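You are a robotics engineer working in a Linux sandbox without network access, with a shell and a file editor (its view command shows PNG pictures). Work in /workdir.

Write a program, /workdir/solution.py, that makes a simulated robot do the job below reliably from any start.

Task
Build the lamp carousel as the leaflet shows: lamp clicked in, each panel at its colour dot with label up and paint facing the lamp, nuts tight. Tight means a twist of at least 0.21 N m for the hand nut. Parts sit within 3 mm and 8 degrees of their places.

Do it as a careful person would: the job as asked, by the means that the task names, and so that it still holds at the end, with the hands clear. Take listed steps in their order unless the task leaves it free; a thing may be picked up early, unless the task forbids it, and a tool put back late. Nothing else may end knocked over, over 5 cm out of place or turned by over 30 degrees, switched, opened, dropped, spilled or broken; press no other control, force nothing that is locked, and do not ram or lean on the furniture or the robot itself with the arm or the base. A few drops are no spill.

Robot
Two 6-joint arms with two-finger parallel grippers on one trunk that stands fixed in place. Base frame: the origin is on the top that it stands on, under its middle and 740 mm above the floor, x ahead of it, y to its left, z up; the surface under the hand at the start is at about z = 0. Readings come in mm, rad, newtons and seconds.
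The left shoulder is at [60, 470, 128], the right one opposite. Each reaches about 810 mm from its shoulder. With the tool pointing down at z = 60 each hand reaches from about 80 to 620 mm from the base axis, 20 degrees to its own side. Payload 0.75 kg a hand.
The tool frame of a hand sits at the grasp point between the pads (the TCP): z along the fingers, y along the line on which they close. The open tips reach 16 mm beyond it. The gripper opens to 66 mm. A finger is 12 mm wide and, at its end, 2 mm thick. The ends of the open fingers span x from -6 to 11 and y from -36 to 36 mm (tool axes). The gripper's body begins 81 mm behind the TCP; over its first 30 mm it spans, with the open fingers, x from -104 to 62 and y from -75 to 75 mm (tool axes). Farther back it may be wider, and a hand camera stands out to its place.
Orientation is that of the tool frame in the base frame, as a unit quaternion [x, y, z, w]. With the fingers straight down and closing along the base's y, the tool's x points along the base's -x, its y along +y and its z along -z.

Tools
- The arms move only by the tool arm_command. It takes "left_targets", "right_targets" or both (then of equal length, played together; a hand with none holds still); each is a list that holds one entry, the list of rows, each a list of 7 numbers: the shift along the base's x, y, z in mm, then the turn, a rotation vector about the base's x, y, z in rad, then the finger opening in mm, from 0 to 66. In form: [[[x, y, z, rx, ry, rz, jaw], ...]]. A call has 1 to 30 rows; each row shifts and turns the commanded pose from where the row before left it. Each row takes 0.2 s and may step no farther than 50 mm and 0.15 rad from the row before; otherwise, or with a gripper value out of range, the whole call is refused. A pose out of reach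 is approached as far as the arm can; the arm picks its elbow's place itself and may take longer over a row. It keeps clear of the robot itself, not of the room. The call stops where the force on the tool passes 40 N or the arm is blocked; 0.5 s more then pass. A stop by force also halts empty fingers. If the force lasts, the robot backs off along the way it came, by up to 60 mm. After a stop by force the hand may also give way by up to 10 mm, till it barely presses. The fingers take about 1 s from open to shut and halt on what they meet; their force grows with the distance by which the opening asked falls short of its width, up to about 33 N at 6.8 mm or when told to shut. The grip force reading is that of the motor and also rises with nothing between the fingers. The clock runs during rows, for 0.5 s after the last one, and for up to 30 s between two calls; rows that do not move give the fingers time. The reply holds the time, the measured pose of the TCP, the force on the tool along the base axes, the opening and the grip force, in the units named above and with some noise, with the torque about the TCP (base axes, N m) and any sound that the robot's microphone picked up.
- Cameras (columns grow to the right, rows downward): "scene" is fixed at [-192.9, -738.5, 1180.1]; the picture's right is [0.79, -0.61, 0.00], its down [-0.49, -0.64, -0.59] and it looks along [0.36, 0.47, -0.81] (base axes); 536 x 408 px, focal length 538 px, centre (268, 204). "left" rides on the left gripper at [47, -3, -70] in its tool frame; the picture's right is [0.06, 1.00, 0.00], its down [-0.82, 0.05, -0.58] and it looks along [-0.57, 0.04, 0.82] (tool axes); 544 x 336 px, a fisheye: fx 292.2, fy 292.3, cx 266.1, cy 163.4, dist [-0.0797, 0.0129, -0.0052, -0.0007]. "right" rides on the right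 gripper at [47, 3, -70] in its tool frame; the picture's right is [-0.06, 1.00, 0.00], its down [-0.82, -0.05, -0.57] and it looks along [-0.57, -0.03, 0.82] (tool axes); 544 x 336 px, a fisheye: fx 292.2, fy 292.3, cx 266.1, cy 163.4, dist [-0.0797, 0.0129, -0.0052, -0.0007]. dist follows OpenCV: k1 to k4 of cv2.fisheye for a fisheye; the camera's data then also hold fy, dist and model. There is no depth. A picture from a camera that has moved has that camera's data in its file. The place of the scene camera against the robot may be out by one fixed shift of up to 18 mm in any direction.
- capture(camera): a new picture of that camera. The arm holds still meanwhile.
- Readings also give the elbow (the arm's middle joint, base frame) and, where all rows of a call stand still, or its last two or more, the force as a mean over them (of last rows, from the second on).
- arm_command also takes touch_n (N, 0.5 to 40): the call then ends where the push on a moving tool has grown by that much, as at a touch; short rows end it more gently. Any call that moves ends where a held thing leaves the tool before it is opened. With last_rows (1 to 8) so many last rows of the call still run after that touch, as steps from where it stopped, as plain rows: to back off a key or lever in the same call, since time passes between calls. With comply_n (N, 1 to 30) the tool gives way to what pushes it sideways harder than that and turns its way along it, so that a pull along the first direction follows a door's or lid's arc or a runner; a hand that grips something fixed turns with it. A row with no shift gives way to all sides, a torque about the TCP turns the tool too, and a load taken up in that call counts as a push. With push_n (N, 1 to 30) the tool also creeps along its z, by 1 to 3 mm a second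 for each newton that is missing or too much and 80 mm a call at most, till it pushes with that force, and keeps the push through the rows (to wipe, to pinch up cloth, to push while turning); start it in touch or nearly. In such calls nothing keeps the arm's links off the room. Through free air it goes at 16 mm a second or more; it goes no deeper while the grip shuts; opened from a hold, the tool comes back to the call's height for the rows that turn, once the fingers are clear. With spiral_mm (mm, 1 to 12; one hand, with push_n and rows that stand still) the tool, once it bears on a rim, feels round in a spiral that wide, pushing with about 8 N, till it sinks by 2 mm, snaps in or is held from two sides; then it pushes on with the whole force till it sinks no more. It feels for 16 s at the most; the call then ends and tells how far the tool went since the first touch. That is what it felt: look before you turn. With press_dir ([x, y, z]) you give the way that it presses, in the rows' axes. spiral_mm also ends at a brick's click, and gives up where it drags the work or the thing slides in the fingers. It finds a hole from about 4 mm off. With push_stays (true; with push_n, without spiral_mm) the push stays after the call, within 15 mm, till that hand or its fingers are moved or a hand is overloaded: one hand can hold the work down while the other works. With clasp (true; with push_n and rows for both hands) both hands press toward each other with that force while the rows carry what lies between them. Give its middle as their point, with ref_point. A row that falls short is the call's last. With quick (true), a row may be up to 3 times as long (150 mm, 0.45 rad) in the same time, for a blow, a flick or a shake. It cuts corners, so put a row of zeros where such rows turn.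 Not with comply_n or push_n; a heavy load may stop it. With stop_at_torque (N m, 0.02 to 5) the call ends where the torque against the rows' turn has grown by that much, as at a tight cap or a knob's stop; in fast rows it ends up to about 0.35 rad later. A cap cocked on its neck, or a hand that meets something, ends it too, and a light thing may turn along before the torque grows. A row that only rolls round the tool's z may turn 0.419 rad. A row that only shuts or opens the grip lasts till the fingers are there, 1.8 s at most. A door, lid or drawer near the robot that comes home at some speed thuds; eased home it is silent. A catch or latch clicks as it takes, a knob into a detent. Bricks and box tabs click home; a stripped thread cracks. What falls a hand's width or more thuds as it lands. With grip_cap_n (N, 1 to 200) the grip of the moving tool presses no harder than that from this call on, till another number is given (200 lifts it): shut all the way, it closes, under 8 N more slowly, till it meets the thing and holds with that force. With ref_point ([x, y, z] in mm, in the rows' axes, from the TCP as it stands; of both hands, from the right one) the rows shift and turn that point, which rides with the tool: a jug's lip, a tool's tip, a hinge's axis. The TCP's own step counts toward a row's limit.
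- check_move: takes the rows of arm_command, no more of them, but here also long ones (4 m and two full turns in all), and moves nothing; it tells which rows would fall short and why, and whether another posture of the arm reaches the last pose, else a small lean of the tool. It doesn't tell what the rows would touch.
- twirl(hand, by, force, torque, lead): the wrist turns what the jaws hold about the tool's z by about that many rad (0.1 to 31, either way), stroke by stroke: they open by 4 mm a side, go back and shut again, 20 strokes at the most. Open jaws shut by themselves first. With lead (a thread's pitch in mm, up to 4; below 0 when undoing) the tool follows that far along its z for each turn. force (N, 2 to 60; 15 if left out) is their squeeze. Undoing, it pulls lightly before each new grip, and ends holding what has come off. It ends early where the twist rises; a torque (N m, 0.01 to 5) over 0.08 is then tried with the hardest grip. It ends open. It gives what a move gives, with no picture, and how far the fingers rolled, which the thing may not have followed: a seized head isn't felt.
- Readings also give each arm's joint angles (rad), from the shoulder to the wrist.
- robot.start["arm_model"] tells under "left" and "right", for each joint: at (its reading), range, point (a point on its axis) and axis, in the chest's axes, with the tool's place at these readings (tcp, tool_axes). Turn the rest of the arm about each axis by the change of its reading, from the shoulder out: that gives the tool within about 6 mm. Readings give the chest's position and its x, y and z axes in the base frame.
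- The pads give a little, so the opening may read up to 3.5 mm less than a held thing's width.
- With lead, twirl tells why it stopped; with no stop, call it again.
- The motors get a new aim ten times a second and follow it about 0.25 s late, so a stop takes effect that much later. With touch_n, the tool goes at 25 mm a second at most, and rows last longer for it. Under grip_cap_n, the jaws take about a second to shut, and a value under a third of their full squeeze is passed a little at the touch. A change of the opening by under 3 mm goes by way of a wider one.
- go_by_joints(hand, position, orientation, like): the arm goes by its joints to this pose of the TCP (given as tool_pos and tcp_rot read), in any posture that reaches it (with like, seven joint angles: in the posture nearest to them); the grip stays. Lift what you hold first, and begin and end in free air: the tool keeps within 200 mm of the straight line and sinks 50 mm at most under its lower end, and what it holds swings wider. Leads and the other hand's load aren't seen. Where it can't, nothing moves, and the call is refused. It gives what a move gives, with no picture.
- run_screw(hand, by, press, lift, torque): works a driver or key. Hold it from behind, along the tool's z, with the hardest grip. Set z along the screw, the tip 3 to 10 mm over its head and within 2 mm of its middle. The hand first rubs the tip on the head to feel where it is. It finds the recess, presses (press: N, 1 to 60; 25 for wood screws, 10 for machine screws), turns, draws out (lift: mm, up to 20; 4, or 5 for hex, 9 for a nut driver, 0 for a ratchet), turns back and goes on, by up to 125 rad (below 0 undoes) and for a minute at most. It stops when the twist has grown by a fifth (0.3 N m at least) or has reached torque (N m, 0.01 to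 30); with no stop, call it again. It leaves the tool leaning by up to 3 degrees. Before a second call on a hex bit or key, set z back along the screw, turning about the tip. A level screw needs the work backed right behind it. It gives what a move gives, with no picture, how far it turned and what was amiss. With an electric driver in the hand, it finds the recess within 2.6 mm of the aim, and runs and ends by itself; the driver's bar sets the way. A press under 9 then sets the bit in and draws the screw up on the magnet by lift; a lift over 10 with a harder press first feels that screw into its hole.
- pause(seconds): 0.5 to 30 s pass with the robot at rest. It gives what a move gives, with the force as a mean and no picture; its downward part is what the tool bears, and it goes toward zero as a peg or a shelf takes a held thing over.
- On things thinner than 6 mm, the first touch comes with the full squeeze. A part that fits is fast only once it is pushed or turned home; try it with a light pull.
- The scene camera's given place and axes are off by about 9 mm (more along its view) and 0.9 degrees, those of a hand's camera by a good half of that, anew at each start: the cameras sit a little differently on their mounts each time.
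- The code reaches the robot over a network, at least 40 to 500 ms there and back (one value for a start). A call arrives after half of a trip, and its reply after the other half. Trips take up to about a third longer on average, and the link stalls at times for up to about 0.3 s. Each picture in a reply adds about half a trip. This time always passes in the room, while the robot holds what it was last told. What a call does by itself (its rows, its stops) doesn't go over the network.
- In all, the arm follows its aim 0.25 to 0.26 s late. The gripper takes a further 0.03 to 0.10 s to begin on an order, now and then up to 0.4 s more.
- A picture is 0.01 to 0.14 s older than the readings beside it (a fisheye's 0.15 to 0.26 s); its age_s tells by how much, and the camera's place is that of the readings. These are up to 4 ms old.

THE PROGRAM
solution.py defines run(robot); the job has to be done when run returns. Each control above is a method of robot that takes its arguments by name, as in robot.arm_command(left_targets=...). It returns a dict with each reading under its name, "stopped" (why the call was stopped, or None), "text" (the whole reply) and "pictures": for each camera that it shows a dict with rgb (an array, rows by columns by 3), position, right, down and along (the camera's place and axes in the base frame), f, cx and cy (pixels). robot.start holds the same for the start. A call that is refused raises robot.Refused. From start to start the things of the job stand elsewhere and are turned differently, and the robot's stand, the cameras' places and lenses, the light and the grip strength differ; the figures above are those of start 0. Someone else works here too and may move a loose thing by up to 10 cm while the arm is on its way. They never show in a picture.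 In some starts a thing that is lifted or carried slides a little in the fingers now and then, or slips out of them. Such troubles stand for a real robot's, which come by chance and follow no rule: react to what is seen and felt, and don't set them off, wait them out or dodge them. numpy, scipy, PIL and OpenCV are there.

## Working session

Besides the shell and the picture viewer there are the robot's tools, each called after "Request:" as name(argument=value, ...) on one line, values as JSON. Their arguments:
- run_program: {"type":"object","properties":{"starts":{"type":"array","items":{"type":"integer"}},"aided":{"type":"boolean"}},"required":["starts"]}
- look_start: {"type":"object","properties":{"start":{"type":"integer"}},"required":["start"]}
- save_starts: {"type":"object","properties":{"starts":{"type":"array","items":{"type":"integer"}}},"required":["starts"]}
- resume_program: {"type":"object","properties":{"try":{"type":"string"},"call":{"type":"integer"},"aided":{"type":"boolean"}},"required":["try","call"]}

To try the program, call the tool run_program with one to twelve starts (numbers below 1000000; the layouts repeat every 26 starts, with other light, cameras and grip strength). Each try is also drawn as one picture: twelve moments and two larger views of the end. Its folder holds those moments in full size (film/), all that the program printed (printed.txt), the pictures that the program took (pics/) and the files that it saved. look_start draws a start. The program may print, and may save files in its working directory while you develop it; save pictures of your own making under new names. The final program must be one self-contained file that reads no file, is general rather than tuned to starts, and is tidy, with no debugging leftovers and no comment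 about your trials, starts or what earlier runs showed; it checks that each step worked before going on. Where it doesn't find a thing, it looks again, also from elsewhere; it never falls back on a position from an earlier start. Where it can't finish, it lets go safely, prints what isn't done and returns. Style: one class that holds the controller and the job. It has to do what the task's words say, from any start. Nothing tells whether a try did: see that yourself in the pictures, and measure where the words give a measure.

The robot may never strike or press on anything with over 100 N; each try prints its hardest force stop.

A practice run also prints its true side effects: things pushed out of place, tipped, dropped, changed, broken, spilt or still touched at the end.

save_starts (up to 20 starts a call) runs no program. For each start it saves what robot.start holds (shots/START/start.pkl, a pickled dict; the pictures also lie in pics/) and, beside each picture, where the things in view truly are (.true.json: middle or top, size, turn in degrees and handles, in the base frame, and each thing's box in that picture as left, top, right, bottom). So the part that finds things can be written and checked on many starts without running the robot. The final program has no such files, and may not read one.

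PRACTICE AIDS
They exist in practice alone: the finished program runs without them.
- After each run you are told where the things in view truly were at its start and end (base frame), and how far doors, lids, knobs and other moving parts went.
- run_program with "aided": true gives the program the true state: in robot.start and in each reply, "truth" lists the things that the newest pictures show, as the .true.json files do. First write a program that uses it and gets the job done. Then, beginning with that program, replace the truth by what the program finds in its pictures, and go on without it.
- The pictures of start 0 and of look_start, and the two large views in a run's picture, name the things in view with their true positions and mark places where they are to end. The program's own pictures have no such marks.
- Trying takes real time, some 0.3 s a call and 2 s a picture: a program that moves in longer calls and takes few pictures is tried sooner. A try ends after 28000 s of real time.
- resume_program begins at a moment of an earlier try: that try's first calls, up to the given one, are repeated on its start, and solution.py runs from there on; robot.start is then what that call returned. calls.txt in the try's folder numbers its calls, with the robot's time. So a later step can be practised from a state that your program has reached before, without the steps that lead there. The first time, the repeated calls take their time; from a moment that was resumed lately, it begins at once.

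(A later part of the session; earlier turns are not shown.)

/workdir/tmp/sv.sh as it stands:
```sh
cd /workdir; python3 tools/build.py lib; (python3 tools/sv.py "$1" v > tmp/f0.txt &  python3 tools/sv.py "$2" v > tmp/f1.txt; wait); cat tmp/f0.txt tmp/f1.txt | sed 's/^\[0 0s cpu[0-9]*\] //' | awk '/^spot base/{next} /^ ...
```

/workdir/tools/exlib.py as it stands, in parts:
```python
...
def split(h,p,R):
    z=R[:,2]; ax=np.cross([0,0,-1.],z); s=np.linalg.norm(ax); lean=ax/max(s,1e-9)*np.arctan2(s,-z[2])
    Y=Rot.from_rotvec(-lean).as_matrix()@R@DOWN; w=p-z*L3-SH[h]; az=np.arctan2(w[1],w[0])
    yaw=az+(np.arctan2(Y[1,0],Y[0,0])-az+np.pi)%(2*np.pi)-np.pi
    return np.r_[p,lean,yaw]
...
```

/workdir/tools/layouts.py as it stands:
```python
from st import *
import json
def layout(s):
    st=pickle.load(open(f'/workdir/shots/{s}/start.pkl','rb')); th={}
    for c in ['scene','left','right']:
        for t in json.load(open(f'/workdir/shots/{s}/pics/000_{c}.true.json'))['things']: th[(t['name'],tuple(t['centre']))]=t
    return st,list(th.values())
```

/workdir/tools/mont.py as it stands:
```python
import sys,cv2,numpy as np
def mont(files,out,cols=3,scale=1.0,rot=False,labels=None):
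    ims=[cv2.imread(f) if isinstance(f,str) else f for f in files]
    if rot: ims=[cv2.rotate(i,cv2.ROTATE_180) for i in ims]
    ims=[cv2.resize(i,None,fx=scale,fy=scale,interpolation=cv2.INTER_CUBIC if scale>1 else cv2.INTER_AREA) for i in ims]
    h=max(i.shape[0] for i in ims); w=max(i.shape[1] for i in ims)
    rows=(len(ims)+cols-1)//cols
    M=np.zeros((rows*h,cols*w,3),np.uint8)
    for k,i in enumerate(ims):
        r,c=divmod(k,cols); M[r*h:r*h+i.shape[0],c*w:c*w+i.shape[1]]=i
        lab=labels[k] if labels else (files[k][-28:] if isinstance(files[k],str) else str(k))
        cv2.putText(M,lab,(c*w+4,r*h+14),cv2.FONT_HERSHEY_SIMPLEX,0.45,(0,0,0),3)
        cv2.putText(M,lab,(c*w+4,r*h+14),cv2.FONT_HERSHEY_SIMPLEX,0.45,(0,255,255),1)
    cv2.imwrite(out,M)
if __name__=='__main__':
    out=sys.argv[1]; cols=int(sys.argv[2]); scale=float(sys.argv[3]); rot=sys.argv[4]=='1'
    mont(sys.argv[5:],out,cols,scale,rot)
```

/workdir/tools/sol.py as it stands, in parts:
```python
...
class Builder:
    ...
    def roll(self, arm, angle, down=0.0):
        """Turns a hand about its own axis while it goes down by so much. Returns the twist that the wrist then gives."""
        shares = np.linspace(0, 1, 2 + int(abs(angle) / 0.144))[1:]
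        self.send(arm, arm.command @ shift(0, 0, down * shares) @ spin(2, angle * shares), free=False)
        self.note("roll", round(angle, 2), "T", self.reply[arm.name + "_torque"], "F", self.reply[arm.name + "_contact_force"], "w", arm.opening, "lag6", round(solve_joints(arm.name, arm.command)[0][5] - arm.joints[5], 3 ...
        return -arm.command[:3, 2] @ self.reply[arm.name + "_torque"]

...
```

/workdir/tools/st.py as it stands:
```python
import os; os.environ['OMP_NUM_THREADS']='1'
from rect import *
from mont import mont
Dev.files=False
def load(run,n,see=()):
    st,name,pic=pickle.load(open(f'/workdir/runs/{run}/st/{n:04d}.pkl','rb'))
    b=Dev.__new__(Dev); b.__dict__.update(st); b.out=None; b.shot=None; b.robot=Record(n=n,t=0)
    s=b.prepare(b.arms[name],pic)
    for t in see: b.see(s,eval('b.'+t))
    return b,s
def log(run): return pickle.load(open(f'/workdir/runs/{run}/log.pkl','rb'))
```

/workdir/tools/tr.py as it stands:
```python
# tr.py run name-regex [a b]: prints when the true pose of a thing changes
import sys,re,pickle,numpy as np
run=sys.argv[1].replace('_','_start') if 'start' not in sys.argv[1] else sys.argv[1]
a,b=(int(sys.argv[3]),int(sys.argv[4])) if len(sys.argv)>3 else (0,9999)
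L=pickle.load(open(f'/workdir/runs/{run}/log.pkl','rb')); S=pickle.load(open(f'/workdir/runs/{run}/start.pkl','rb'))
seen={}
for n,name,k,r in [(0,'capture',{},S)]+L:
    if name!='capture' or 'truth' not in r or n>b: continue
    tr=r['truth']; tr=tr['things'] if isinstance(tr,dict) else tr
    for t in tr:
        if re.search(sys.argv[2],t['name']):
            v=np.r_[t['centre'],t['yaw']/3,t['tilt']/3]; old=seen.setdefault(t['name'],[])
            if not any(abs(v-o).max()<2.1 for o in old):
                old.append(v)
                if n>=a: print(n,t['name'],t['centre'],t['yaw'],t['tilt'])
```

View /workdir/start0/pics/000_scene.png

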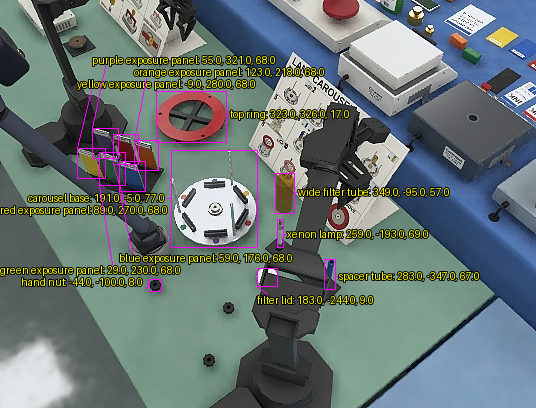

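```bash
cd /workdir; cat tools/sv.py tools/dry.py tools/build.py; ls runs | tail -40; cat tmp/fr4.py | head -50
```

```text
# replays the survey pictures of a run without truth and compares with the truth
import sys; sys.path.insert(0,'/workdir/tools')
from st import *
from layouts import layout
import glob
def survey(run,verbose=False,count=8):
    s=int(run.split('start')[1]); st0,tr=layout(s%26); Dev.quiet=not verbose
    L=log(run); fs=sorted(glob.glob(f'/workdir/runs/{run}/st/*.pkl'))[:count]
    if s>=26: st0=pickle.load(open(f'/workdir/runs/{run}/start.pkl','rb'))
    b=Dev(Record(start=st0))
    shots=[]; P={int(f[-8:-4]):pickle.load(open(f,'rb'))[1:] for f in fs}
    class Stop(Exception): pass
    def overlook(views):
        if shots: raise Stop('more views')
        b.assumed=1
        for n,name,k,r in L:
            if n>max(P): break
            if name=='capture':
                arm=b.arms[P[n][0]]; pic=P[n][1]; arm.joints=solve_joints(arm.name,b.camera_reading(pic)@inverse(arm.mount))[0]; shots.append(b.prepare(arm,pic))
            else: b.read(r)
        return shots
    def look_at(*a): raise Stop('look_at')
    b.overlook=overlook; b.park=lambda arm:None; b.look_at=look_at
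    try: b.survey(); res='ok'
    except Stop as e: res=str(e)
    names={'lamp': 'xenon lamp', 'narrow tube': 'narrow filter tube', 'wide tube': 'wide filter tube', 'lid': 'filter lid', 'spacer': 'spacer tube', 'ring': 'top ring', 'nut': 'hand nut', 'base': 'carousel base'}
    o=[]
    for t in b.things:
        c=[x for x in tr if x['name']==(names.get(t.kind) or t.name.replace('panel','exposure panel'))]
        f=b.frame(t)
        if c:
            x=min(c,key=lambda x:length(f[:2,3]-x['centre'][:2])); e=length(f[:2,3]-x['centre'][:2]); per={'base':360,'ring':120,'nut':45,'panel':360}.get(t.kind)
            o.append(f"{t.name[:6]} {e:.0f}"+(f"/{wrapped(heading(f[:3,0])/DEG-x['yaw']-90,per):.0f}" if per else '') if e<20 else f'{t.name}?{f[:2,3].round()}')
        elif t.kind!='panel': o.append(f"{t.name}{f[:2,3].round()}{heading(f[:3,0])/DEG:.0f}")
    print(run,res,f'cpu{time.process_time():.0f}',', '.join(o),flush=True)
    return b,shots
if __name__=='__main__':
    for d in sorted(glob.glob(f'/workdir/runs/{sys.argv[1]}/log.pkl')): survey(d.split('/')[-2],len(sys.argv)>2)
# dry.py layouts... : the whole job against an ideal kinematic stand-in, to catch code errors and planning dead ends
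import sys; sys.path.insert(0,'/workdir/tools')
from layouts import *
class Mock:
    Refused=KeyError
    def __init__(s,st):
        s.start=st; s.cmd={k:Builder.tool_reading(st,k) for k in SHOULDER}; s.q={k:solve_joints(k,s.cmd[k])[0] for k in SHOULDER}; s.w={k:66. for k in SHOULDER}; s.frozen=False; s.width=0; s.t=0; s.twist=0.06
    def reply(s):
        r={'stopped':None,'text':'','time_s':s.t,'heard':'snap'}
        for k in SHOULDER:
            T=chain(k,s.q[k])[-1]; r.update({k+'_tool_pos':T[:3,3].tolist(),k+'_tcp_rot':Rotation.from_matrix(T[:3,:3]).as_quat().tolist(),k+'_width':s.w[k],k+'_gripper_force':0,k+'_contact_force':[0,0,0],k+'_torque':[0,0,s.twist]})
        return r
    def arm_command(s,**kw):
        for k in SHOULDER:
            rows=kw.get(k+'_targets',[[]])[0]; assert len(rows)<=30
            for row in rows:
                assert length(np.array(row[:3]))<=50 and length(np.array(row[3:6]))<=0.15,row
                s.cmd[k]=pose(Rotation.from_rotvec(row[3:6]).as_matrix()@s.cmd[k][:3,:3],s.cmd[k][:3,3]+row[:3]); a,m=solve_joints(k,s.cmd[k]); s.t+=0.2
                if m<0.8 or (a<JOINT_LOW-0.02).any() or (a>JOINT_HIGH+0.02).any(): s.bad.append((k,a.round(2).tolist(),round(m,1)))
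                sag,fr=trailing(k,a)
                if not s.frozen: s.q[k]=np.clip(s.q[k],a-sag-fr,a-sag+fr)
                s.w[k]=row[6] if row[6]>0 else s.width
        s.t+=0.7; return s.reply()
    def go_by_joints(s,hand,position,orientation): return s.reply()
    def capture(s,camera): s.t+=0.4; return {}
class Dry(Dev):
    def snap(s,arm): s.robot.capture(camera=arm.name); return Record(arm=arm)
    def see(s,shot,thing,*a,**k):
        s.correct(thing,shot.arm.camera,np.zeros(6),np.diag(np.repeat([0.6,0.006],3)**-2.)); return True
    def shut_on(s,arm,thing,force): s.robot.r.width=HOLDS[thing.kind].width-0.5; Dev.shut_on(s,arm,thing,force)
    def slide(s,arm,way,*a,**k):
        s.robot.r.frozen=sys._getframe(1).f_code.co_name=='bites'; Dev.slide(s,arm,way,*a,**k); s.robot.r.frozen=False
    def turn_nut(s,arm,nut,angle): s.robot.r.twist=0.06+np.clip(0.6*(nut.turned+angle-38),0,0.28); return Dev.turn_nut(s,arm,nut,angle)
    def survey(s): pass
    def real(s,t): pass
    def note(s,*a):
        if a[0]=='===': s.story.append(f'{a[1][:3]}:{a[2][0].upper()}{a[6]}({a[4]:.2f})'.replace('(0.','(.'))
        if a[0]=='MISHAP': s.story.append(f'!!{a[1]}'); raise LookupError(traceback.format_exc() if s.loud else 'mishap')
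        if a[0]=='travel' and a[-1]: s.story.append('~')
        if s.loud: Dev.note(s,*a)
    def watch(s,*a):
        r=Dev.watch(s,*a)
        if not r: s.story.append('(no watch)')
        return r
def setup(k,loud=False):
    st,tr=layout(k); m=Mock(st); m.bad=[]; b=Dry(m); b.story=[]; b.loud=loud; b.from_truth(tr)
    for arm in b.arms.values():
        s=develop(st['pictures'][arm.name],MAT); s.arm=arm; arm.window=Record(lens=s.lens,free=s.free&~b.finger_mask(s,66))
    b.stand=b.add('ring stand',shift(0,0,-14)@b.ring.local@spin(2,45*DEG),np.zeros(6))
    pts=np.vstack([balls(placed(b.frame(t),SOLIDS[t.kind])) for t in b.things])
    for x in range(380,600,10):
        fr=shift(x,b.base.local[1,3]-75,0)
        if min((distance_to(so,pts[:,:3])-pts[:,3]).min() for so in placed(fr,SOLIDS['leaflet']))>25 and x>b.base.local[0,3]+143: break
    b.add('leaflet',fr,np.zeros(6))
    while len(b.named('nut'))<3:
        p=b.rng.uniform((50,-350,0),(300,-150,0))
        if clearance((p+13*Z)[None,None],0,b.solids(),60)[0]>12.9 and min(distance_to(so,(p+13*Z)[None])[0] for so in b.solids())>45: b.add('nut',pose(place=p),(2,2,.02,1e-4,1e-4,.1)).seat=seat_on(None,pose(place=p),0)
    return b,m
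if __name__=='__main__':
  for k in map(int,[a for a in sys.argv[1:] if a.isdigit()]):
    t0=time.process_time(); b,m=setup(k,'v' in sys.argv); Dev.quiet=not b.loud
    for arm in b.arms.values(): b.park(arm)
    b.work(); print(k,f'cpu{time.process_time()-t0:.0f} calls {b.robot.n} t{m.t:.0f}',' '.join(b.story),'BAD',len(m.bad),m.bad[:2],flush=True)
import sys,glob
# usage: build.py [devjob.py] -> solution.py ; also tmp/sol.py for import
src=''.join(open(f).read() for f in sorted(glob.glob('/workdir/src/[a-m]_*.py')))
open('/workdir/tools/sol.py','w').write(src+open('/workdir/src/x_dev.py').read())
if len(sys.argv)>1 and sys.argv[1]!='lib':
    src='import os\nos.environ["OMP_NUM_THREADS"]=os.environ["OPENBLAS_NUM_THREADS"]="1"\n'+src+open('/workdir/src/x_dev.py').read()+open(sys.argv[1]).read()
if sys.argv[1:]!=['lib']: open('/workdir/solution.py','w').write(src)
016_start10
017_start1
017_start10
017_start11
017_start18
017_start19
017_start2
017_start23
017_start5
018_start10
019_start26
019_start27
019_start28
019_start29
019_start30
019_start32
019_start33
019_start34
019_start40
019_start41
019_start43
019_start46
020_start26
020_start27
020_start29
020_start40
020_start41
020_start44
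021_start54
021_start56
021_start57
021_start58
021_start59
021_start60
021_start61
021_start62
021_start63
021_start64
021_start65
021_start68
import sys,glob,re; sys.path.insert(0,'/workdir/tools')
from st import *
DATA={}
def test(run,side,fr_=lambda w:w,row=lambda R:R,call=lambda R:R):
    if (run,side) not in DATA: DATA[run,side]=(log(run),{f[0]:f for f in pickle.load(open(f'runs/{run}/fr.pkl','rb')) if f[1]==side})
    L,F=DATA[run,side]; C=None; out=[]; ok=False
    for n,name,k,r in L:
        if name=='go_by_joints' and k['hand']==side: C=pose(Rotation.from_quat(k['orientation']).as_matrix(),k['position']); ok=True
        if name=='arm_command' and side+'_targets' in k and C is not None:
            if r['stopped']: ok=False
            R=np.array(k[side+'_targets'][0]); P=[]
            T=R[:,:3].round(1); W=Rotation.from_rotvec(fr_(R[:,3:6])).as_matrix()
            for t,w in zip(T,W): C=pose(row(w@C[:3,:3]),C[:3,3]+t); P.append(C)
            C=pose(call(C[:3,:3]),C[:3,3])
            f=F.get(n)
            if ok and f and f[5] and len(P)>7:
                aims=solve_joints(side,np.array(P))[0]; sag,fr=trailing(side,aims); j=f[2]
                for rest,w in zip(aims-sag,fr): j=np.clip(j,rest-w,rest+w)
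                A,B=chain(side,j)[-1],chain(side,f[4])[-1]; out.append(np.r_[n,B[:3,3]-A[:3,3],1e3*Rotation.from_matrix(B[:3,:3]@A[:3,:3].T).as_rotvec()])
    return np.array(out)
q=lambda d:lambda R:Rotation.from_quat(Rotation.from_matrix(R).as_quat().round(d)).as_matrix()
def mag(d):
    def f(w):
        a=length(w)[:,None]; return unit(w)*np.radians(np.degrees(a).round(d))
    return f
H={'none':{},'deg1':dict(fr_=lambda w:np.radians(np.degrees(w).round(1))),'deg2':dict(fr_=lambda w:np.radians(np.degrees(w).round(2))),'deg3':dict(fr_=lambda w:np.radians(np.degrees(w).round(3))),
 'r5':dict(fr_=lambda w:w.round(5)),'q3call':dict(call=q(3)),'q4call':dict(call=q(4)),'q4row':dict(row=q(4)),'q3row':dict(row=q(3)),'q5row':dict(row=q(5)),'mag1':dict(fr_=mag(1)),'mag2':dict(fr_=mag(2)),
 'dq4':dict(fr_=lambda w:Rotation.from_quat(Rotation.from_rotvec(w).as_quat().round(4)).as_rotvec()),
 'eul':dict(fr_=lambda w:Rotation.from_euler('xyz',w).as_rotvec()),
 }
if __name__=='__main__':
  for h,a in H.items():
    s=''
    for run,side in (('57','left'),('57','right'),('54','right'),('56','left'),('58','left'),('61','left'),('62','left'),('60','right')):
        o=test('021_start'+run,side,**a); s+=f' | {np.sqrt((o[:,1:4]**2).sum(1).mean()):.1f} {np.sqrt((o[:,4:]**2).sum(1).mean()):4.1f}'
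    print(f'{h:8}',s)
  for run,side in (('54','right'),('58','left'),('61','left')): print(test('021_start'+run,side)[::4].round().astype(int)[:,[0,4,5,6]].T)
```

```bash
cd /workdir; grep -n "=== nut" runs/021_start57/dev.txt; grep -E "roll|PULL|TWISTS|slide|jaw|=== nut|EVENT" runs/021_start57/dev.txt | awk -F'[[ ]' '$2>395' | cut -c1-210 | head -120
```

```text
1100:[630 1081s cpu130] === nut right merit 0.176 lean 0 relay
1125:[648 1116s cpu133] === nut left merit 0.372 lean 0 final
1351:[794 1440s cpu150] === nut right merit 0.251 lean 4 final
2007:[1167 2064s cpu194] === nut right merit 0.499 lean 0 final
[396 681s cpu83] slide l [ -0.5   0.9 -20.6] miss [-0.3  0.4 -0.5]
[397 682s cpu83] slide l [ -0.2  -0.2 -14.5] miss [ 0.2 -0.  -0.3]
[398 683s cpu83] slide l [-0.4  0.1 -6.6] miss [-0.6  0.3 -1.5]
[399 685s cpu83] slide l [ 0.6 -0.3  1.5] miss [-0.6  0.2 -1. ]
[400 686s cpu83] jaw l 0.0 -> 1.9 33.2
[401 688s cpu84] slide l [ 0.  0. 28.] miss [-1.1  1.3 -0.1]
[408 711s cpu88] slide l [-1.9 -1.  -5.1] miss [-1.4  1.1 -3.7]
[409 712s cpu88] slide l [ 1.4 -1.1  3.7] miss [-0.4  0.1 -1.1]
[412 715s cpu89] slide l [ 0.1 -0.6 -0.6] miss [-0.2 -0.3  0.8]
[413 716s cpu89] slide l [ 0.2  0.3 -0.8] miss [-0.4  0.5 -1.4]
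[414 717s cpu89] slide l [ 0.4 -0.5  1.4] miss [-0.   0.5 -1.4]
[415 719s cpu89] slide l [ 0.  -0.5  1.4] miss [ 0.2 -0.1 -0. ]
[416 720s cpu89] slide l [-0.2  0.1 -6. ] miss [-0.5 -0.2 -1.8]
[417 721s cpu89] slide l [ 0.5  0.2 -3.2] miss [-0.4 -0.1 -2. ]
[418 723s cpu89] slide l [ 0.5  0.1 -6. ] miss [-0.2 -0.1 -0.1]
[421 725s cpu89] jaw l 13.0 -> 12.5 0.0
[422 727s cpu89] slide l [-0.1  0.1 35. ] miss [ 0.3  0.8 -5. ]
[426 739s cpu92] jaw l 23.0 -> 23.0 0.0
[432 751s cpu93] slide l [  3.7   5.1 -20.5] miss [-1.  -0.1 -0.6]
[433 753s cpu93] slide l [  3.    3.8 -13.9] miss [-1.6  0.7 -1.7]
[434 754s cpu93] slide l [ 2.5  1.  -5.1] miss [ 0.  -0.  -1.3]
[435 755s cpu93] jaw l 0.0 -> 1.7 32.6
[436 757s cpu93] slide l [ 0.  0. 28.] miss [-0.7  0.2 -1.1]
[447 788s cpu98] slide l [ 0.3 -1.4  1.2] miss [-0.5 -0.2 -1.4]
[450 791s cpu99] slide l [-0.   0.7  0.4] miss [ 0.1  1.1 -0.8]
[451 792s cpu99] slide l [-0.1 -1.1  0.8] miss [-0.1 -0.6 -0. ]
[452 793s cpu99] slide l [0.1 0.6 0. ] miss [-0.5  1.3 -1. ]
[453 795s cpu99] slide l [ 0.5 -1.3  1. ] miss [ 0.3 -1.1 -0.5]
[454 796s cpu99] slide l [-0.3  1.1  0.5] miss [-0.3 -0.3 -0.5]
[455 797s cpu99] slide l [ 0.3  0.3 -5.5] miss [-0.2  0.8 -0.9]
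[456 798s cpu99] slide l [ 0.2 -0.9 -4.1] miss [ 0.   1.4 -2.4]
[457 800s cpu99] slide l [-0.  -1.4 -5.6] miss [0.  0.9 0.3]
[460 802s cpu100] jaw l 13.0 -> 12.8 0.1
[461 804s cpu100] slide l [-9.5  6.2 33.1] miss [0.7 1.7 0.5]
[464 811s cpu101] jaw r 26.0 -> 26.1 0.0
[467 818s cpu101] slide r [ 11.5  -2.5 -20.4] miss [-0.8  0.4  1.3]
[468 819s cpu101] slide r [ 10.5  -0.3 -12.8] miss [-0.5 -0.2  0.1]
[469 821s cpu101] slide r [ 5.   0.2 -5.5] miss [-0.9 -0.5 -0.5]
[470 822s cpu101] slide r [0.9 0.5 0.5] miss [-0.6 -0.3 -0.1]
[471 823s cpu101] jaw r 0.0 -> 12.9 33.5
[472 825s cpu101] slide r [ 0.  0. 42.] miss [ 0.5 -1.4  0.6]
[483 848s cpu105] slide r [-0.1 -0.3 -2.8] miss [-1.  -0.3  2.5]
[484 849s cpu105] slide r [ 1.   0.3 -2.5] miss [-1.  -0.5  2.1]
[485 851s cpu106] slide r [ 1.   0.5 -2.1] miss [ 0.2 -0.4  2.3]
[486 852s cpu106] slide r [-0.2  0.4 -2.3] miss [ 1.1  0.2 -0.8]
[487 853s cpu106] slide r [-1.1 -0.2  0.8] miss [ 0.2 -0.8  0.7]
[488 854s cpu106] slide r [-0.2  0.8 -6.7] miss [-0.1 -0.5  1.2]
[489 856s cpu106] slide r [ 0.1  0.5 -6.2] miss [-0.2  0.   3.5]
[490 857s cpu106] slide r [ 0.2 -0.  -3.5] miss [-0.3  0.   3.6]
[491 858s cpu106] slide r [ 0.   0.  10.4] miss [-0.6 -0.2  2.9]
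[492 860s cpu106] slide r [ 0.9  0.1 -3.9] miss [-1.7 -1.   3.6]
[493 861s cpu106] slide r [ 1.7  1.  -3.6] miss [-0.3  0.4  3.2]
[499 866s cpu106] slide r [-0.6  0.2 -2.3] miss [-0.2  0.7  2.1]
[500 867s cpu107] slide r [ 0.2 -0.7 -2.1] miss [-0.1  0.5  0.4]
[501 868s cpu107] slide r [ 0.1 -0.5 -0.4] miss [ 0.7 -0.3  0.2]
[502 870s cpu107] slide r [-0.7  0.3 -0.2] miss [ 0.5 -1.2 -0.5]
[503 871s cpu107] slide r [-0.5  1.2  0.5] miss [ 0.8 -0.8 -0.1]
[504 872s cpu107] slide r [-0.8  0.8 -5.9] miss [-0.4  0.4  1.1]
[505 874s cpu107] slide r [ 0.4 -0.4 -6.1] miss [-0.6  0.7  0.9]
[506 875s cpu107] slide r [ 0.6 -0.7 -9.9] miss [-0.5  0.9  4. ]
[507 876s cpu107] slide r [ 0.5 -0.9 -4. ] miss [-0.3  0.7  3.3]
[508 877s cpu107] slide r [ 0.   0.  19.7] miss [-0.4 -0.2  0.3]
[513 888s cpu109] slide r [-0.5  0.2 -3.6] miss [0.8 0.1 2.2]
[514 890s cpu109] slide r [-0.8 -0.1 -2.2] miss [0.4 0.2 2. ]
[515 891s cpu109] slide r [-0.4 -0.2 -2. ] miss [0.5 0.3 1. ]
[516 892s cpu109] slide r [-0.5 -0.3 -1. ] miss [0.2 0.2 0.8]
[517 894s cpu109] slide r [-0.2 -0.2 -6.8] miss [-0.3 -0.3 -1.1]
[518 895s cpu109] slide r [ 0.3  0.3 -3.9] miss [-0.5 -0.5  1.4]
[519 896s cpu109] slide r [  0.5   0.4 -10.4] miss [-1.1  0.5  0.8]
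[520 898s cpu109] slide r [  0.9  -0.6 -28.8] miss [-0.7  1.   3.7]
[521 899s cpu109] slide r [ 0.7 -1.  -3.7] miss [-0.8  0.9  2.5]
[522 902s cpu110] slide r [  0.6  -1.2 -42.5] miss [-1.   0.4  1.2]
[523 905s cpu110] slide r [  1.   -0.5 -53.1] miss [-0.7  0.6  2.8]
[526 907s cpu110] jaw r 24.0 -> 23.9 0.0
[527 909s cpu110] slide r [  0.8 -22.3  26.9] miss [-0.8 -1.1  3. ]
[530 917s cpu111] jaw r 26.0 -> 25.9 0.1
[533 924s cpu111] slide r [ -0.1  -2.4 -26.5] miss [-1.5  0.4  1.5]
[534 925s cpu111] slide r [  1.5  -0.3 -16.5] miss [ 0.6 -0.3  0.5]
[535 926s cpu111] slide r [-0.6  0.4 -7.5] miss [ 0.2 -0.7  0.9]
[536 928s cpu111] slide r [-0.2  0.7 -0.9] miss [ 0.  -0.7  0.4]
[537 929s cpu111] jaw r 0.0 -> 12.2 32.5
[538 931s cpu111] slide r [ 0.  0. 42.] miss [-0.9 -0.5  0.7]
[546 947s cpu114] slide r [ 0.6 -1.4 -9.6] miss [-0.7  1.2  1.3]
[547 949s cpu114] slide r [ 0.7 -1.2 -1.3] miss [-1.1  0.1  1.5]
[550 951s cpu115] slide r [ 0.9 -0.3 -3.3] miss [-0.7 -0.  -0.4]
[551 952s cpu115] slide r [0.7 0.  0.4] miss [-0.7 -0.4 -0.2]
[552 953s cpu115] slide r [0.7 0.4 0.2] miss [-0.3  0.5  0.5]
[553 955s cpu115] slide r [ 0.3 -0.5 -0.5] miss [-0.2  0.4  0.5]
[554 956s cpu115] slide r [ 0.2 -0.4 -6.5] miss [0.1 0.5 1.7]
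[555 957s cpu115] slide r [-0.1 -0.6 -6.7] miss [-0.2  0.1  2.7]
[556 959s cpu115] slide r [  0.1  -0.1 -11.7] miss [-0.2 -0.4  1.7]
[557 960s cpu115] slide r [  0.2   0.2 -29.7] miss [-0.2 -0.6  2.1]
[558 963s cpu115] slide r [  0.1   0.3 -42.1] miss [ 0.4 -0.   2.7]
[559 966s cpu115] slide r [ -0.4  -0.3 -54.7] miss [ 0.  -0.1  2.1]
[562 968s cpu115] jaw r 24.0 -> 24.3 0.0
[563 970s cpu115] slide r [-0.7 -0.4 35. ] miss [-1.3 -1.2 -0.9]
[566 977s cpu116] jaw r 26.0 -> 25.8 0.1
[569 982s cpu116] slide r [  7.9   2.6 -24.4] miss [-0.1 -0.7  0.7]
[570 984s cpu116] slide r [  5.4   3.8 -14.4] miss [-0.   0.5 -0.1]
[571 985s cpu116] slide r [ 2.5  1.  -6.2] miss [-0.6  0.5  0.7]
[572 986s cpu117] slide r [ 0.6 -0.5 -0.7] miss [-0.2 -0.5 -0.3]
[573 988s cpu117] jaw r 0.0 -> 12.2 33.0
[574 990s cpu117] slide r [ 0.  0. 42.] miss [ 0.  -0.9  0.4]
[582 1011s cpu121] slide r [  3.1  -0.1 -10.3] miss [-0.4  0.2  1.5]
[585 1013s cpu121] slide r [ 0.3  0.6 -2.9] miss [0.4 0.8 1.7]
[586 1014s cpu121] slide r [-0.4 -0.8 -1.7] miss [0.5 0.6 1.5]
[587 1016s cpu121] slide r [-0.5 -0.6 -1.5] miss [0.3 0.1 1.1]
[588 1017s cpu121] slide r [-0.3 -0.1 -1.1] miss [ 0.4 -0.1  1.2]
[589 1018s cpu121] slide r [-0.4  0.1 -1.2] miss [-0.  -0.7 -0.2]
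[590 1020s cpu121] slide r [-0.   0.7 -5.8] miss [-0.1 -0.2  1.5]
[591 1021s cpu121] slide r [ 0.1  0.1 -6.5] miss [-0.4 -0.7  0.8]
[592 1022s cpu121] slide r [ 0.4  0.6 -9.8] miss [-0.6 -0.8  0.6]
[593 1024s cpu121] slide r [  0.5   0.5 -28.6] miss [-0.5 -0.2  2.5]
[594 1027s cpu121] slide r [  0.4  -0.2 -42.5] miss [-0.9 -0.1  0.1]
[595 1030s cpu121] slide r [  0.9  -0.4 -52.1] miss [-0.7  0.2  0.5]
[598 1032s cpu122] jaw r 24.0 -> 24.0 0.0
[599 1033s cpu122] slide r [ -3.1 -14.3  31.8] miss [-0.  -0.9  2.1]
[602 1040s cpu122] jaw l 58.0 -> 58.4 0.1
[605 1046s cpu123] slide l [ -1.3  -1.5 -22.1] miss [-0.8  1.1 -2.3]
[606 1048s cpu123] slide l [  0.8  -1.1 -12.7] miss [ 0.7  0.1 -1.1]
```

```bash
cd /workdir; sed -n 1125,1480p runs/021_start57/dev.txt | grep -E "roll|PULL|TWISTS|jaw l 0|jaw r 0|=== nut|EVENT|MISHAP" | sed 's/ cpu[0-9]*//; s/nut in tool//; s/array//g' | cut -c1-170 | head -75
```

```text
[648 1116s] === nut left merit 0.372 lean 0 final
[657 1138s] jaw l 0.0 -> 26.0 33.0
[678 1172s] roll -0.02 T [0.16, 0.01, -0.08] F [5.1, -5.3, 4.7] w 26.0 lag6 -0.005  [([-1.7, -0. ,  6.5])]
[679 1174s] PULL 0.0 [-1.7, 3.8, -4.6]
[683 1185s] roll -1.95 T [-0.03, -0.05, -0.01] F [-2.2, 2.6, -2.0] w 37.8 lag6 -0.006  [([ 1.4, -4.2,  4.7])]
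[687 1190s] jaw l 0.0 -> 27.0 12.5
[688 1196s] roll 4.3 T [0.06, 0.0, 0.04] F [-3.8, 3.7, 0.0] w 27.0 lag6 0.01  [([1.8, 0. , 8.7])]
[690 1204s] roll -4.31 T [-0.01, 0.02, -0.04] F [3.4, -2.5, 3.0] w 38.2 lag6 -0.002  [([1.7, 3. , 7.4])]
[694 1209s] jaw l 0.0 -> 26.6 12.9
[695 1216s] roll 4.3 T [-0.06, -0.1, 0.06] F [-2.8, 3.8, -1.2] w 26.6 lag6 0.007  [([ 2.3, -0.1,  9.9])]
[697 1224s] roll -4.29 T [0.02, 0.02, 0.0] F [0.9, -1.9, 0.8] w 37.5 lag6 -0.001  [([-1.4, -1.1, 11.7])]
[700 1227s] jaw l 0.0 -> 26.5 13.2
[701 1229s] EVENT (701, None, 'stopped in row 8 (left hand): the held thing left the tool; the commanded pose is now the measured one')
[701 1229s] MISHAP the left arm stopped: stopped in row 8 (left hand): the held thing left the tool; the commanded pose is now the measured one
[730 1295s] roll -2.0 T [-0.06, -0.03, -0.05] F [-0.4, 0.5, -0.5] w 38.1 lag6 -0.005  [([-0.5, -1. , 10.7])]
[734 1299s] jaw l 0.0 -> 27.3 12.6
[735 1306s] roll 4.3 T [-0.01, -0.1, 0.04] F [3.2, -5.7, -0.5] w 26.4 lag6 0.008  [([ 0.8,  0.5, 10.7])]
[737 1314s] roll -4.3 T [-0.01, 0.03, -0.05] F [2.6, -3.6, -0.2] w 38.7 lag6 -0.005  [([-0.1, -2. , 12.6])]
[740 1317s] jaw l 0.0 -> 26.9 12.4
[741 1324s] roll 4.3 T [0.08, 0.03, 0.02] F [1.6, -4.5, -0.7] w 26.4 lag6 0.009  [([0.2, 0.5, 9.2])]
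[743 1332s] roll -4.31 T [0.04, 0.04, -0.07] F [4.5, -6.1, 1.0] w 38.6 lag6 -0.009  [([2.7, 0.7, 8.4])]
[747 1336s] jaw l 0.0 -> 27.1 12.5
[748 1343s] roll 4.3 T [0.01, -0.06, 0.07] F [3.1, -2.5, -0.5] w 26.4 lag6 0.007  [([ 0.2,  0.3, 10.2])]
[750 1351s] roll -4.29 T [-0.02, 0.05, -0.04] F [1.6, -1.6, -0.8] w 38.5 lag6 -0.008  [([ 0.2, -2.3, 12.1])]
[754 1355s] jaw l 0.0 -> 26.8 11.9
[755 1362s] roll 4.3 T [0.02, 0.03, 0.05] F [-6.1, 6.5, 0.1] w 26.5 lag6 0.007  [([ 0.4,  0.1, 11.5])]
[757 1370s] roll -4.31 T [0.01, 0.01, -0.05] F [-2.2, 2.5, -0.3] w 38.5 lag6 -0.005  [([ 1.1,  2.2, 13. ])]
[761 1374s] jaw l 0.0 -> 27.0 16.2
[762 1381s] roll 4.3 T [-0.06, -0.06, 0.06] F [0.9, -2.2, 0.1] w 26.7 lag6 0.007  [([ 0.9,  0.2, 13. ])]
[764 1389s] roll -4.29 T [0.0, -0.06, -0.05] F [0.4, 1.1, -1.7] w 38.1 lag6 -0.009  [([ 0.3, -2.9, 12.9])]
[768 1394s] jaw l 0.0 -> 26.8 12.6
[769 1401s] roll 4.3 T [-0.01, 0.04, 0.07] F [-2.3, -0.3, -0.6] w 27.1 lag6 0.005  [([ 1.9,  0.3, 13.3])]
[771 1408s] roll -3.82 T [0.02, 0.05, -0.04] F [0.7, -1.7, -1.0] w 38.0 lag6 -0.01  [([ 2. , -1.4, 13.6])]
[775 1413s] jaw l 0.0 -> 27.2 12.5
[776 1418s] roll 3.32 T [0.05, -0.01, 0.07] F [0.5, 0.8, 4.6] w 27.2 lag6 0.004  [([ 1. ,  0.3, 14.1])]
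[778 1424s] roll -2.55 T [-0.02, 0.03, -0.03] F [-3.4, 5.2, -1.5] w 38.2 lag6 -0.008  [([-1.5,  0.3, 18.2])]
[782 1428s] jaw l 0.0 -> 26.8 33.3
[783 1429s] roll 0.25 T [0.19, 0.04, 0.06] F [-0.4, -1.9, -0.5] w 26.8 lag6 0.006  [([ 1.3,  0.1, 12.7])]
[784 1430s] roll 0.25 T [0.17, 0.05, 0.05] F [0.7, -4.2, 3.6] w 26.8 lag6 0.007  [([ 1.1,  0.3, 12.7])]
[785 1431s] roll 0.25 T [0.16, 0.02, 0.06] F [2.3, -7.1, 5.0] w 26.8 lag6 0.005  [([ 1.2,  0.4, 12.6])]
[786 1432s] roll 0.25 T [-0.08, -0.11, 0.12] F [-1.1, -1.4, 0.1] w 26.8 lag6 0.011  [([ 1.1,  0.4, 12.6])]
[787 1433s] roll 0.25 T [0.1, 0.07, 0.09] F [2.6, -5.6, 4.2] w 26.8 lag6 0.008  [([ 1.3,  0.5, 12.5])]
[788 1434s] roll 0.25 T [-0.02, -0.02, 0.14] F [1.0, -4.4, 1.9] w 26.8 lag6 0.01  [([ 1.3,  0.6, 12.3])]
[789 1435s] roll 0.25 T [-0.08, -0.18, 0.25] F [-0.5, -1.8, -0.3] w 26.8 lag6 0.015  [([ 1.5,  0.8, 12.2])]
[790 1436s] roll 0.25 T [-0.1, 0.03, 0.17] F [0.2, -1.8, 0.5] w 26.5 lag6 0.008  [([ 1.4,  0.7, 12.4])]
[791 1438s] roll 0.25 T [0.03, 0.1, 0.44] F [0.6, -3.5, 4.7] w 26.1 lag6 0.021  [([ 0.1,  0.8, 12.4])]
[791 1438s] TWISTS [ 0.    0.   -0.01  0.    0.06  0.03  0.08  0.19  0.12  0.39] friction 0.057 grip 33.4
[794 1440s] === nut right merit 0.251 lean 4 final
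[804 1460s] jaw r 0.0 -> 26.3 33.0
[821 1485s] roll -0.0 T [-0.09, 0.07, 0.06] F [3.4, 5.9, 2.9] w 26.2 lag6 0.006  [([ 0.3, -0.1,  9.9])]
[822 1487s] PULL 7.3 [0.0, -4.3, -3.5]
[823 1488s] roll 0.0 T [0.02, -0.06, 0.02] F [-0.2, -3.4, -3.0] w 26.2 lag6 0.013  [([ 0.3, -0.1,  9.9])]
[834 1500s] roll -0.01 T [-0.07, 0.09, -0.06] F [1.0, 2.4, -1.9] w 26.3 lag6 0.004  [([ 0.3, -0. ,  9.9])]
[835 1502s] PULL 12.8 [-2.0, -7.4, -2.3]
[836 1503s] roll 0.01 T [0.05, -0.03, 0.04] F [-2.0, -6.7, -1.8] w 26.3 lag6 0.016  [([ 0.3, -0. ,  9.9])]
[849 1519s] roll -0.0 T [-0.23, 0.0, -0.06] F [0.8, 6.7, 4.8] w 26.3 lag6 0.003  [([ 0.2, -0. , 10.3])]
[850 1520s] PULL 6.0 [-1.4, -5.2, -2.3]
[851 1521s] roll 0.0 T [0.02, 0.03, 0.02] F [-1.6, -4.0, -1.8] w 26.3 lag6 0.017  [([ 0.2, -0. , 10.3])]
[866 1538s] roll 0.03 T [-0.11, 0.05, 0.08] F [1.3, 7.4, 1.9] w 26.3 lag6 0.015  [([ 0.3, -0. , 10.2])]
[867 1539s] PULL 4.9 [-1.2, -5.8, -2.5]
[868 1540s] roll -0.03 T [0.05, 0.02, -0.03] F [-1.7, -7.0, -1.3] w 26.3 lag6 -0.002  [([ 0.3, -0. , 10.2])]
```

```bash
cd /workdir; cat > tmp/slip.py <<'E'
import sys,glob; sys.path.insert(0,'/workdir/tools')
from st import *
for d in sorted(glob.glob('runs/0[12]*/log.pkl')):
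    run=d.split('/')[1]
    try: L=log(run)
    except Exception as e: continue
    for i,(n,name,k,r) in enumerate(L):
        if r.get('stopped') and 'left the tool' in r['stopped']:
            side='left' if 'left_targets' in k else 'right'
            if side+'_targets' not in k: continue
            prev=[x for x in L[:i] if side+'_tool_pos' in x[3]]
            j=max([q for q,x in enumerate(prev) if 'grip_cap_n' in x[2] and side+'_targets' in x[2]] or [0])
            print(run,n,side,r['stopped'][:20],len(k[side+'_targets'][0]),'w',prev[-1][3][side+'_width'],'grasp',prev[j][0],prev[j][3][side+'_tool_pos'],'t',prev[j][3]['time_s'],'before',prev[-1][3][side+'_tool_pos'],prev[-1][3]['time_s'],'stop',r[side+'_tool_pos'],r['time_s'],r.get('heard'))
E
python3 tmp/slip.py | cut -c1-260; python3 - <<'E'
import pickle
s=pickle.load(open('/workdir/runs/021_start68/start.pkl','rb')); t=s['truth']; t=t['things'] if isinstance(t,dict) else t
for x in t[:4]: print(x)
E
python3 tools/tr.py 021_68 panel | tail -12 | cut -c1-200
```

```text
{'name': 'carousel base', 'centre': [322.0, -15.0, 77.0], 'size': [216.0, 216.0, 153.0], 'yaw': -83.0, 'tilt': 0, 'foot_top_z': [0.0, 153.0]}
{'name': 'red exposure panel', 'centre': [271.0, 290.0, 68.0], 'size': [50.0, 3.0, 120.0], 'yaw': -91.0, 'tilt': 2, 'foot_top_z': [8.0, 128.0]}
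{'name': 'yellow exposure panel', 'centre': [197.0, 354.0, 68.0], 'size': [50.0, 3.0, 120.0], 'yaw': -91.0, 'tilt': 2, 'foot_top_z': [8.0, 128.0]}
{'name': 'blue exposure panel', 'centre': [194.0, 230.0, 68.0], 'size': [50.0, 3.0, 120.0], 'yaw': -91.0, 'tilt': 2, 'foot_top_z': [8.0, 128.0]}
300 red exposure panel [371.0, -76.0, 79.0] -143.0 1
304 red exposure panel [370.0, -77.0, 76.0] -143.0 0
316 orange exposure panel [268.0, 229.0, 98.0] -91.0 3
318 orange exposure panel [275.0, 46.0, 105.0] 37.0 1
323 orange exposure panel [274.0, 47.0, 96.0] 38.0 1
333 orange exposure panel [274.0, 46.0, 78.0] 38.0 1
349 green exposure panel [200.0, 293.0, 98.0] -92.0 3
352 green exposure panel [246.0, -26.0, 105.0] 98.0 1
357 green exposure panel [244.0, -25.0, 98.0] 97.0 0
367 green exposure panel [245.0, -24.0, 76.0] 98.0 0
384 purple exposure panel [271.0, 353.0, 96.0] -90.0 3
390 purple exposure panel [373.0, 307.0, 22.0] -48.0 90Traceback (most recent call last):
  File "/workdir/tmp/slip.py", line 7, in <module>
    for i,(n,name,k,r) in enumerate(L):
          ^^^^^^^^^^^^
ValueError: not enough values to unpack (expected 4, got 3)
```

```bash
cd /workdir; sed -i "s#runs/0\[12\]\*/log.pkl#runs/02*/log.pkl#" tmp/slip.py; python3 tmp/slip.py | cut -c1-260; ls runs/021_start68 | head -20; du -sh runs; df -h /workdir | tail -1
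```

```text
020_start27 365 left stopped in row 4 (le 4 w 7.4 grasp 363 [369.9, 35.6, 167.2] t 731.2 before [368.8, 34.1, 167.0] 739.8 stop [368.5, 35.5, 169.3] 741.3 None
020_start27 541 right stopped in row 9 (ri 30 w 13.9 grasp 540 [250.1, -74.3, 177.1] t 1219.4 before [250.1, -74.3, 177.1] 1219.4 stop [250.0, -76.8, 180.1] 1221.7 None
020_start44 199 left stopped in row 4 (le 4 w 46.5 grasp 198 [350.6, 33.8, 156.0] t 443.0 before [350.6, 33.8, 156.0] 443.0 stop [357.4, 35.4, 173.9] 444.4 None
021_start57 701 left stopped in row 8 (le 30 w 26.5 grasp 700 [344.0, 34.5, 171.3] t 1227.2 before [344.0, 34.5, 171.3] 1227.2 stop [330.0, 25.6, 170.7] 1229.4 None
021_start57 1128 right stopped in row 2 (ri 2 w 25.5 grasp 1124 [193.0, 29.7, 171.2] t 1983.6 before [191.3, 29.1, 172.8] 1987.0 stop [191.3, 29.0, 175.5] 1988.5 None
021_start58 2101 right stopped in row 3 (ri 3 w 18.8 grasp 1340 [235.5, -103.7, 19.5] t 2083.1 before [188.2, -40.9, 177.4] 3040.2 stop [190.7, -42.4, 181.9] 3041.3 None
021_start58 2133 right stopped in row 3 (ri 3 w 26.5 grasp 2131 [189.6, -27.1, 176.0] t 3104.6 before [190.0, -26.8, 176.0] 3105.8 stop [188.7, -26.6, 189.1] 3107.3 None
021_start59 471 right stopped in row 1 (ri 23 w 0.0 grasp 468 [367.0, -228.3, 129.0] t 925.1 before [368.1, -228.2, 171.4] 927.0 stop [368.1, -228.4, 172.3] 929.0 None
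021_start61 1630 right stopped in row 1 (ri 3 w 12.5 grasp 1262 [281.9, -289.6, 21.4] t 2025.7 before [177.0, 39.5, 189.3] 2480.6 stop [177.1, 39.7, 189.3] 2481.4 thud
021_start62 701 left stopped in row 10 (l 30 w 36.9 grasp 697 [457.9, 364.5, 25.8] t 1164.9 before [458.3, 365.3, 37.8] 1167.5 stop [418.9, 310.8, 235.0] 1171.7 None
021_start63 457 right stopped in row 1 (ri 15 w 0.0 grasp 454 [282.3, -186.6, 128.7] t 869.8 before [282.1, -186.2, 171.2] 871.6 stop [282.2, -183.6, 175.1] 873.2 None
021_start68 385 left stopped in row 12 (l 30 w 1.9 grasp 382 [274.2, 340.9, 127.9] t 738.3 before [273.5, 340.3, 155.9] 739.8 stop [289.5, 181.4, 214.4] 750.0 None
calls.txt
dev.txt
film
film.png
fr.pkl
log.pkl
ov
pics
printed.txt
solution.py
st
start.pkl
13G	runs
/dev/vda        252G   14G   68G  18% /
```

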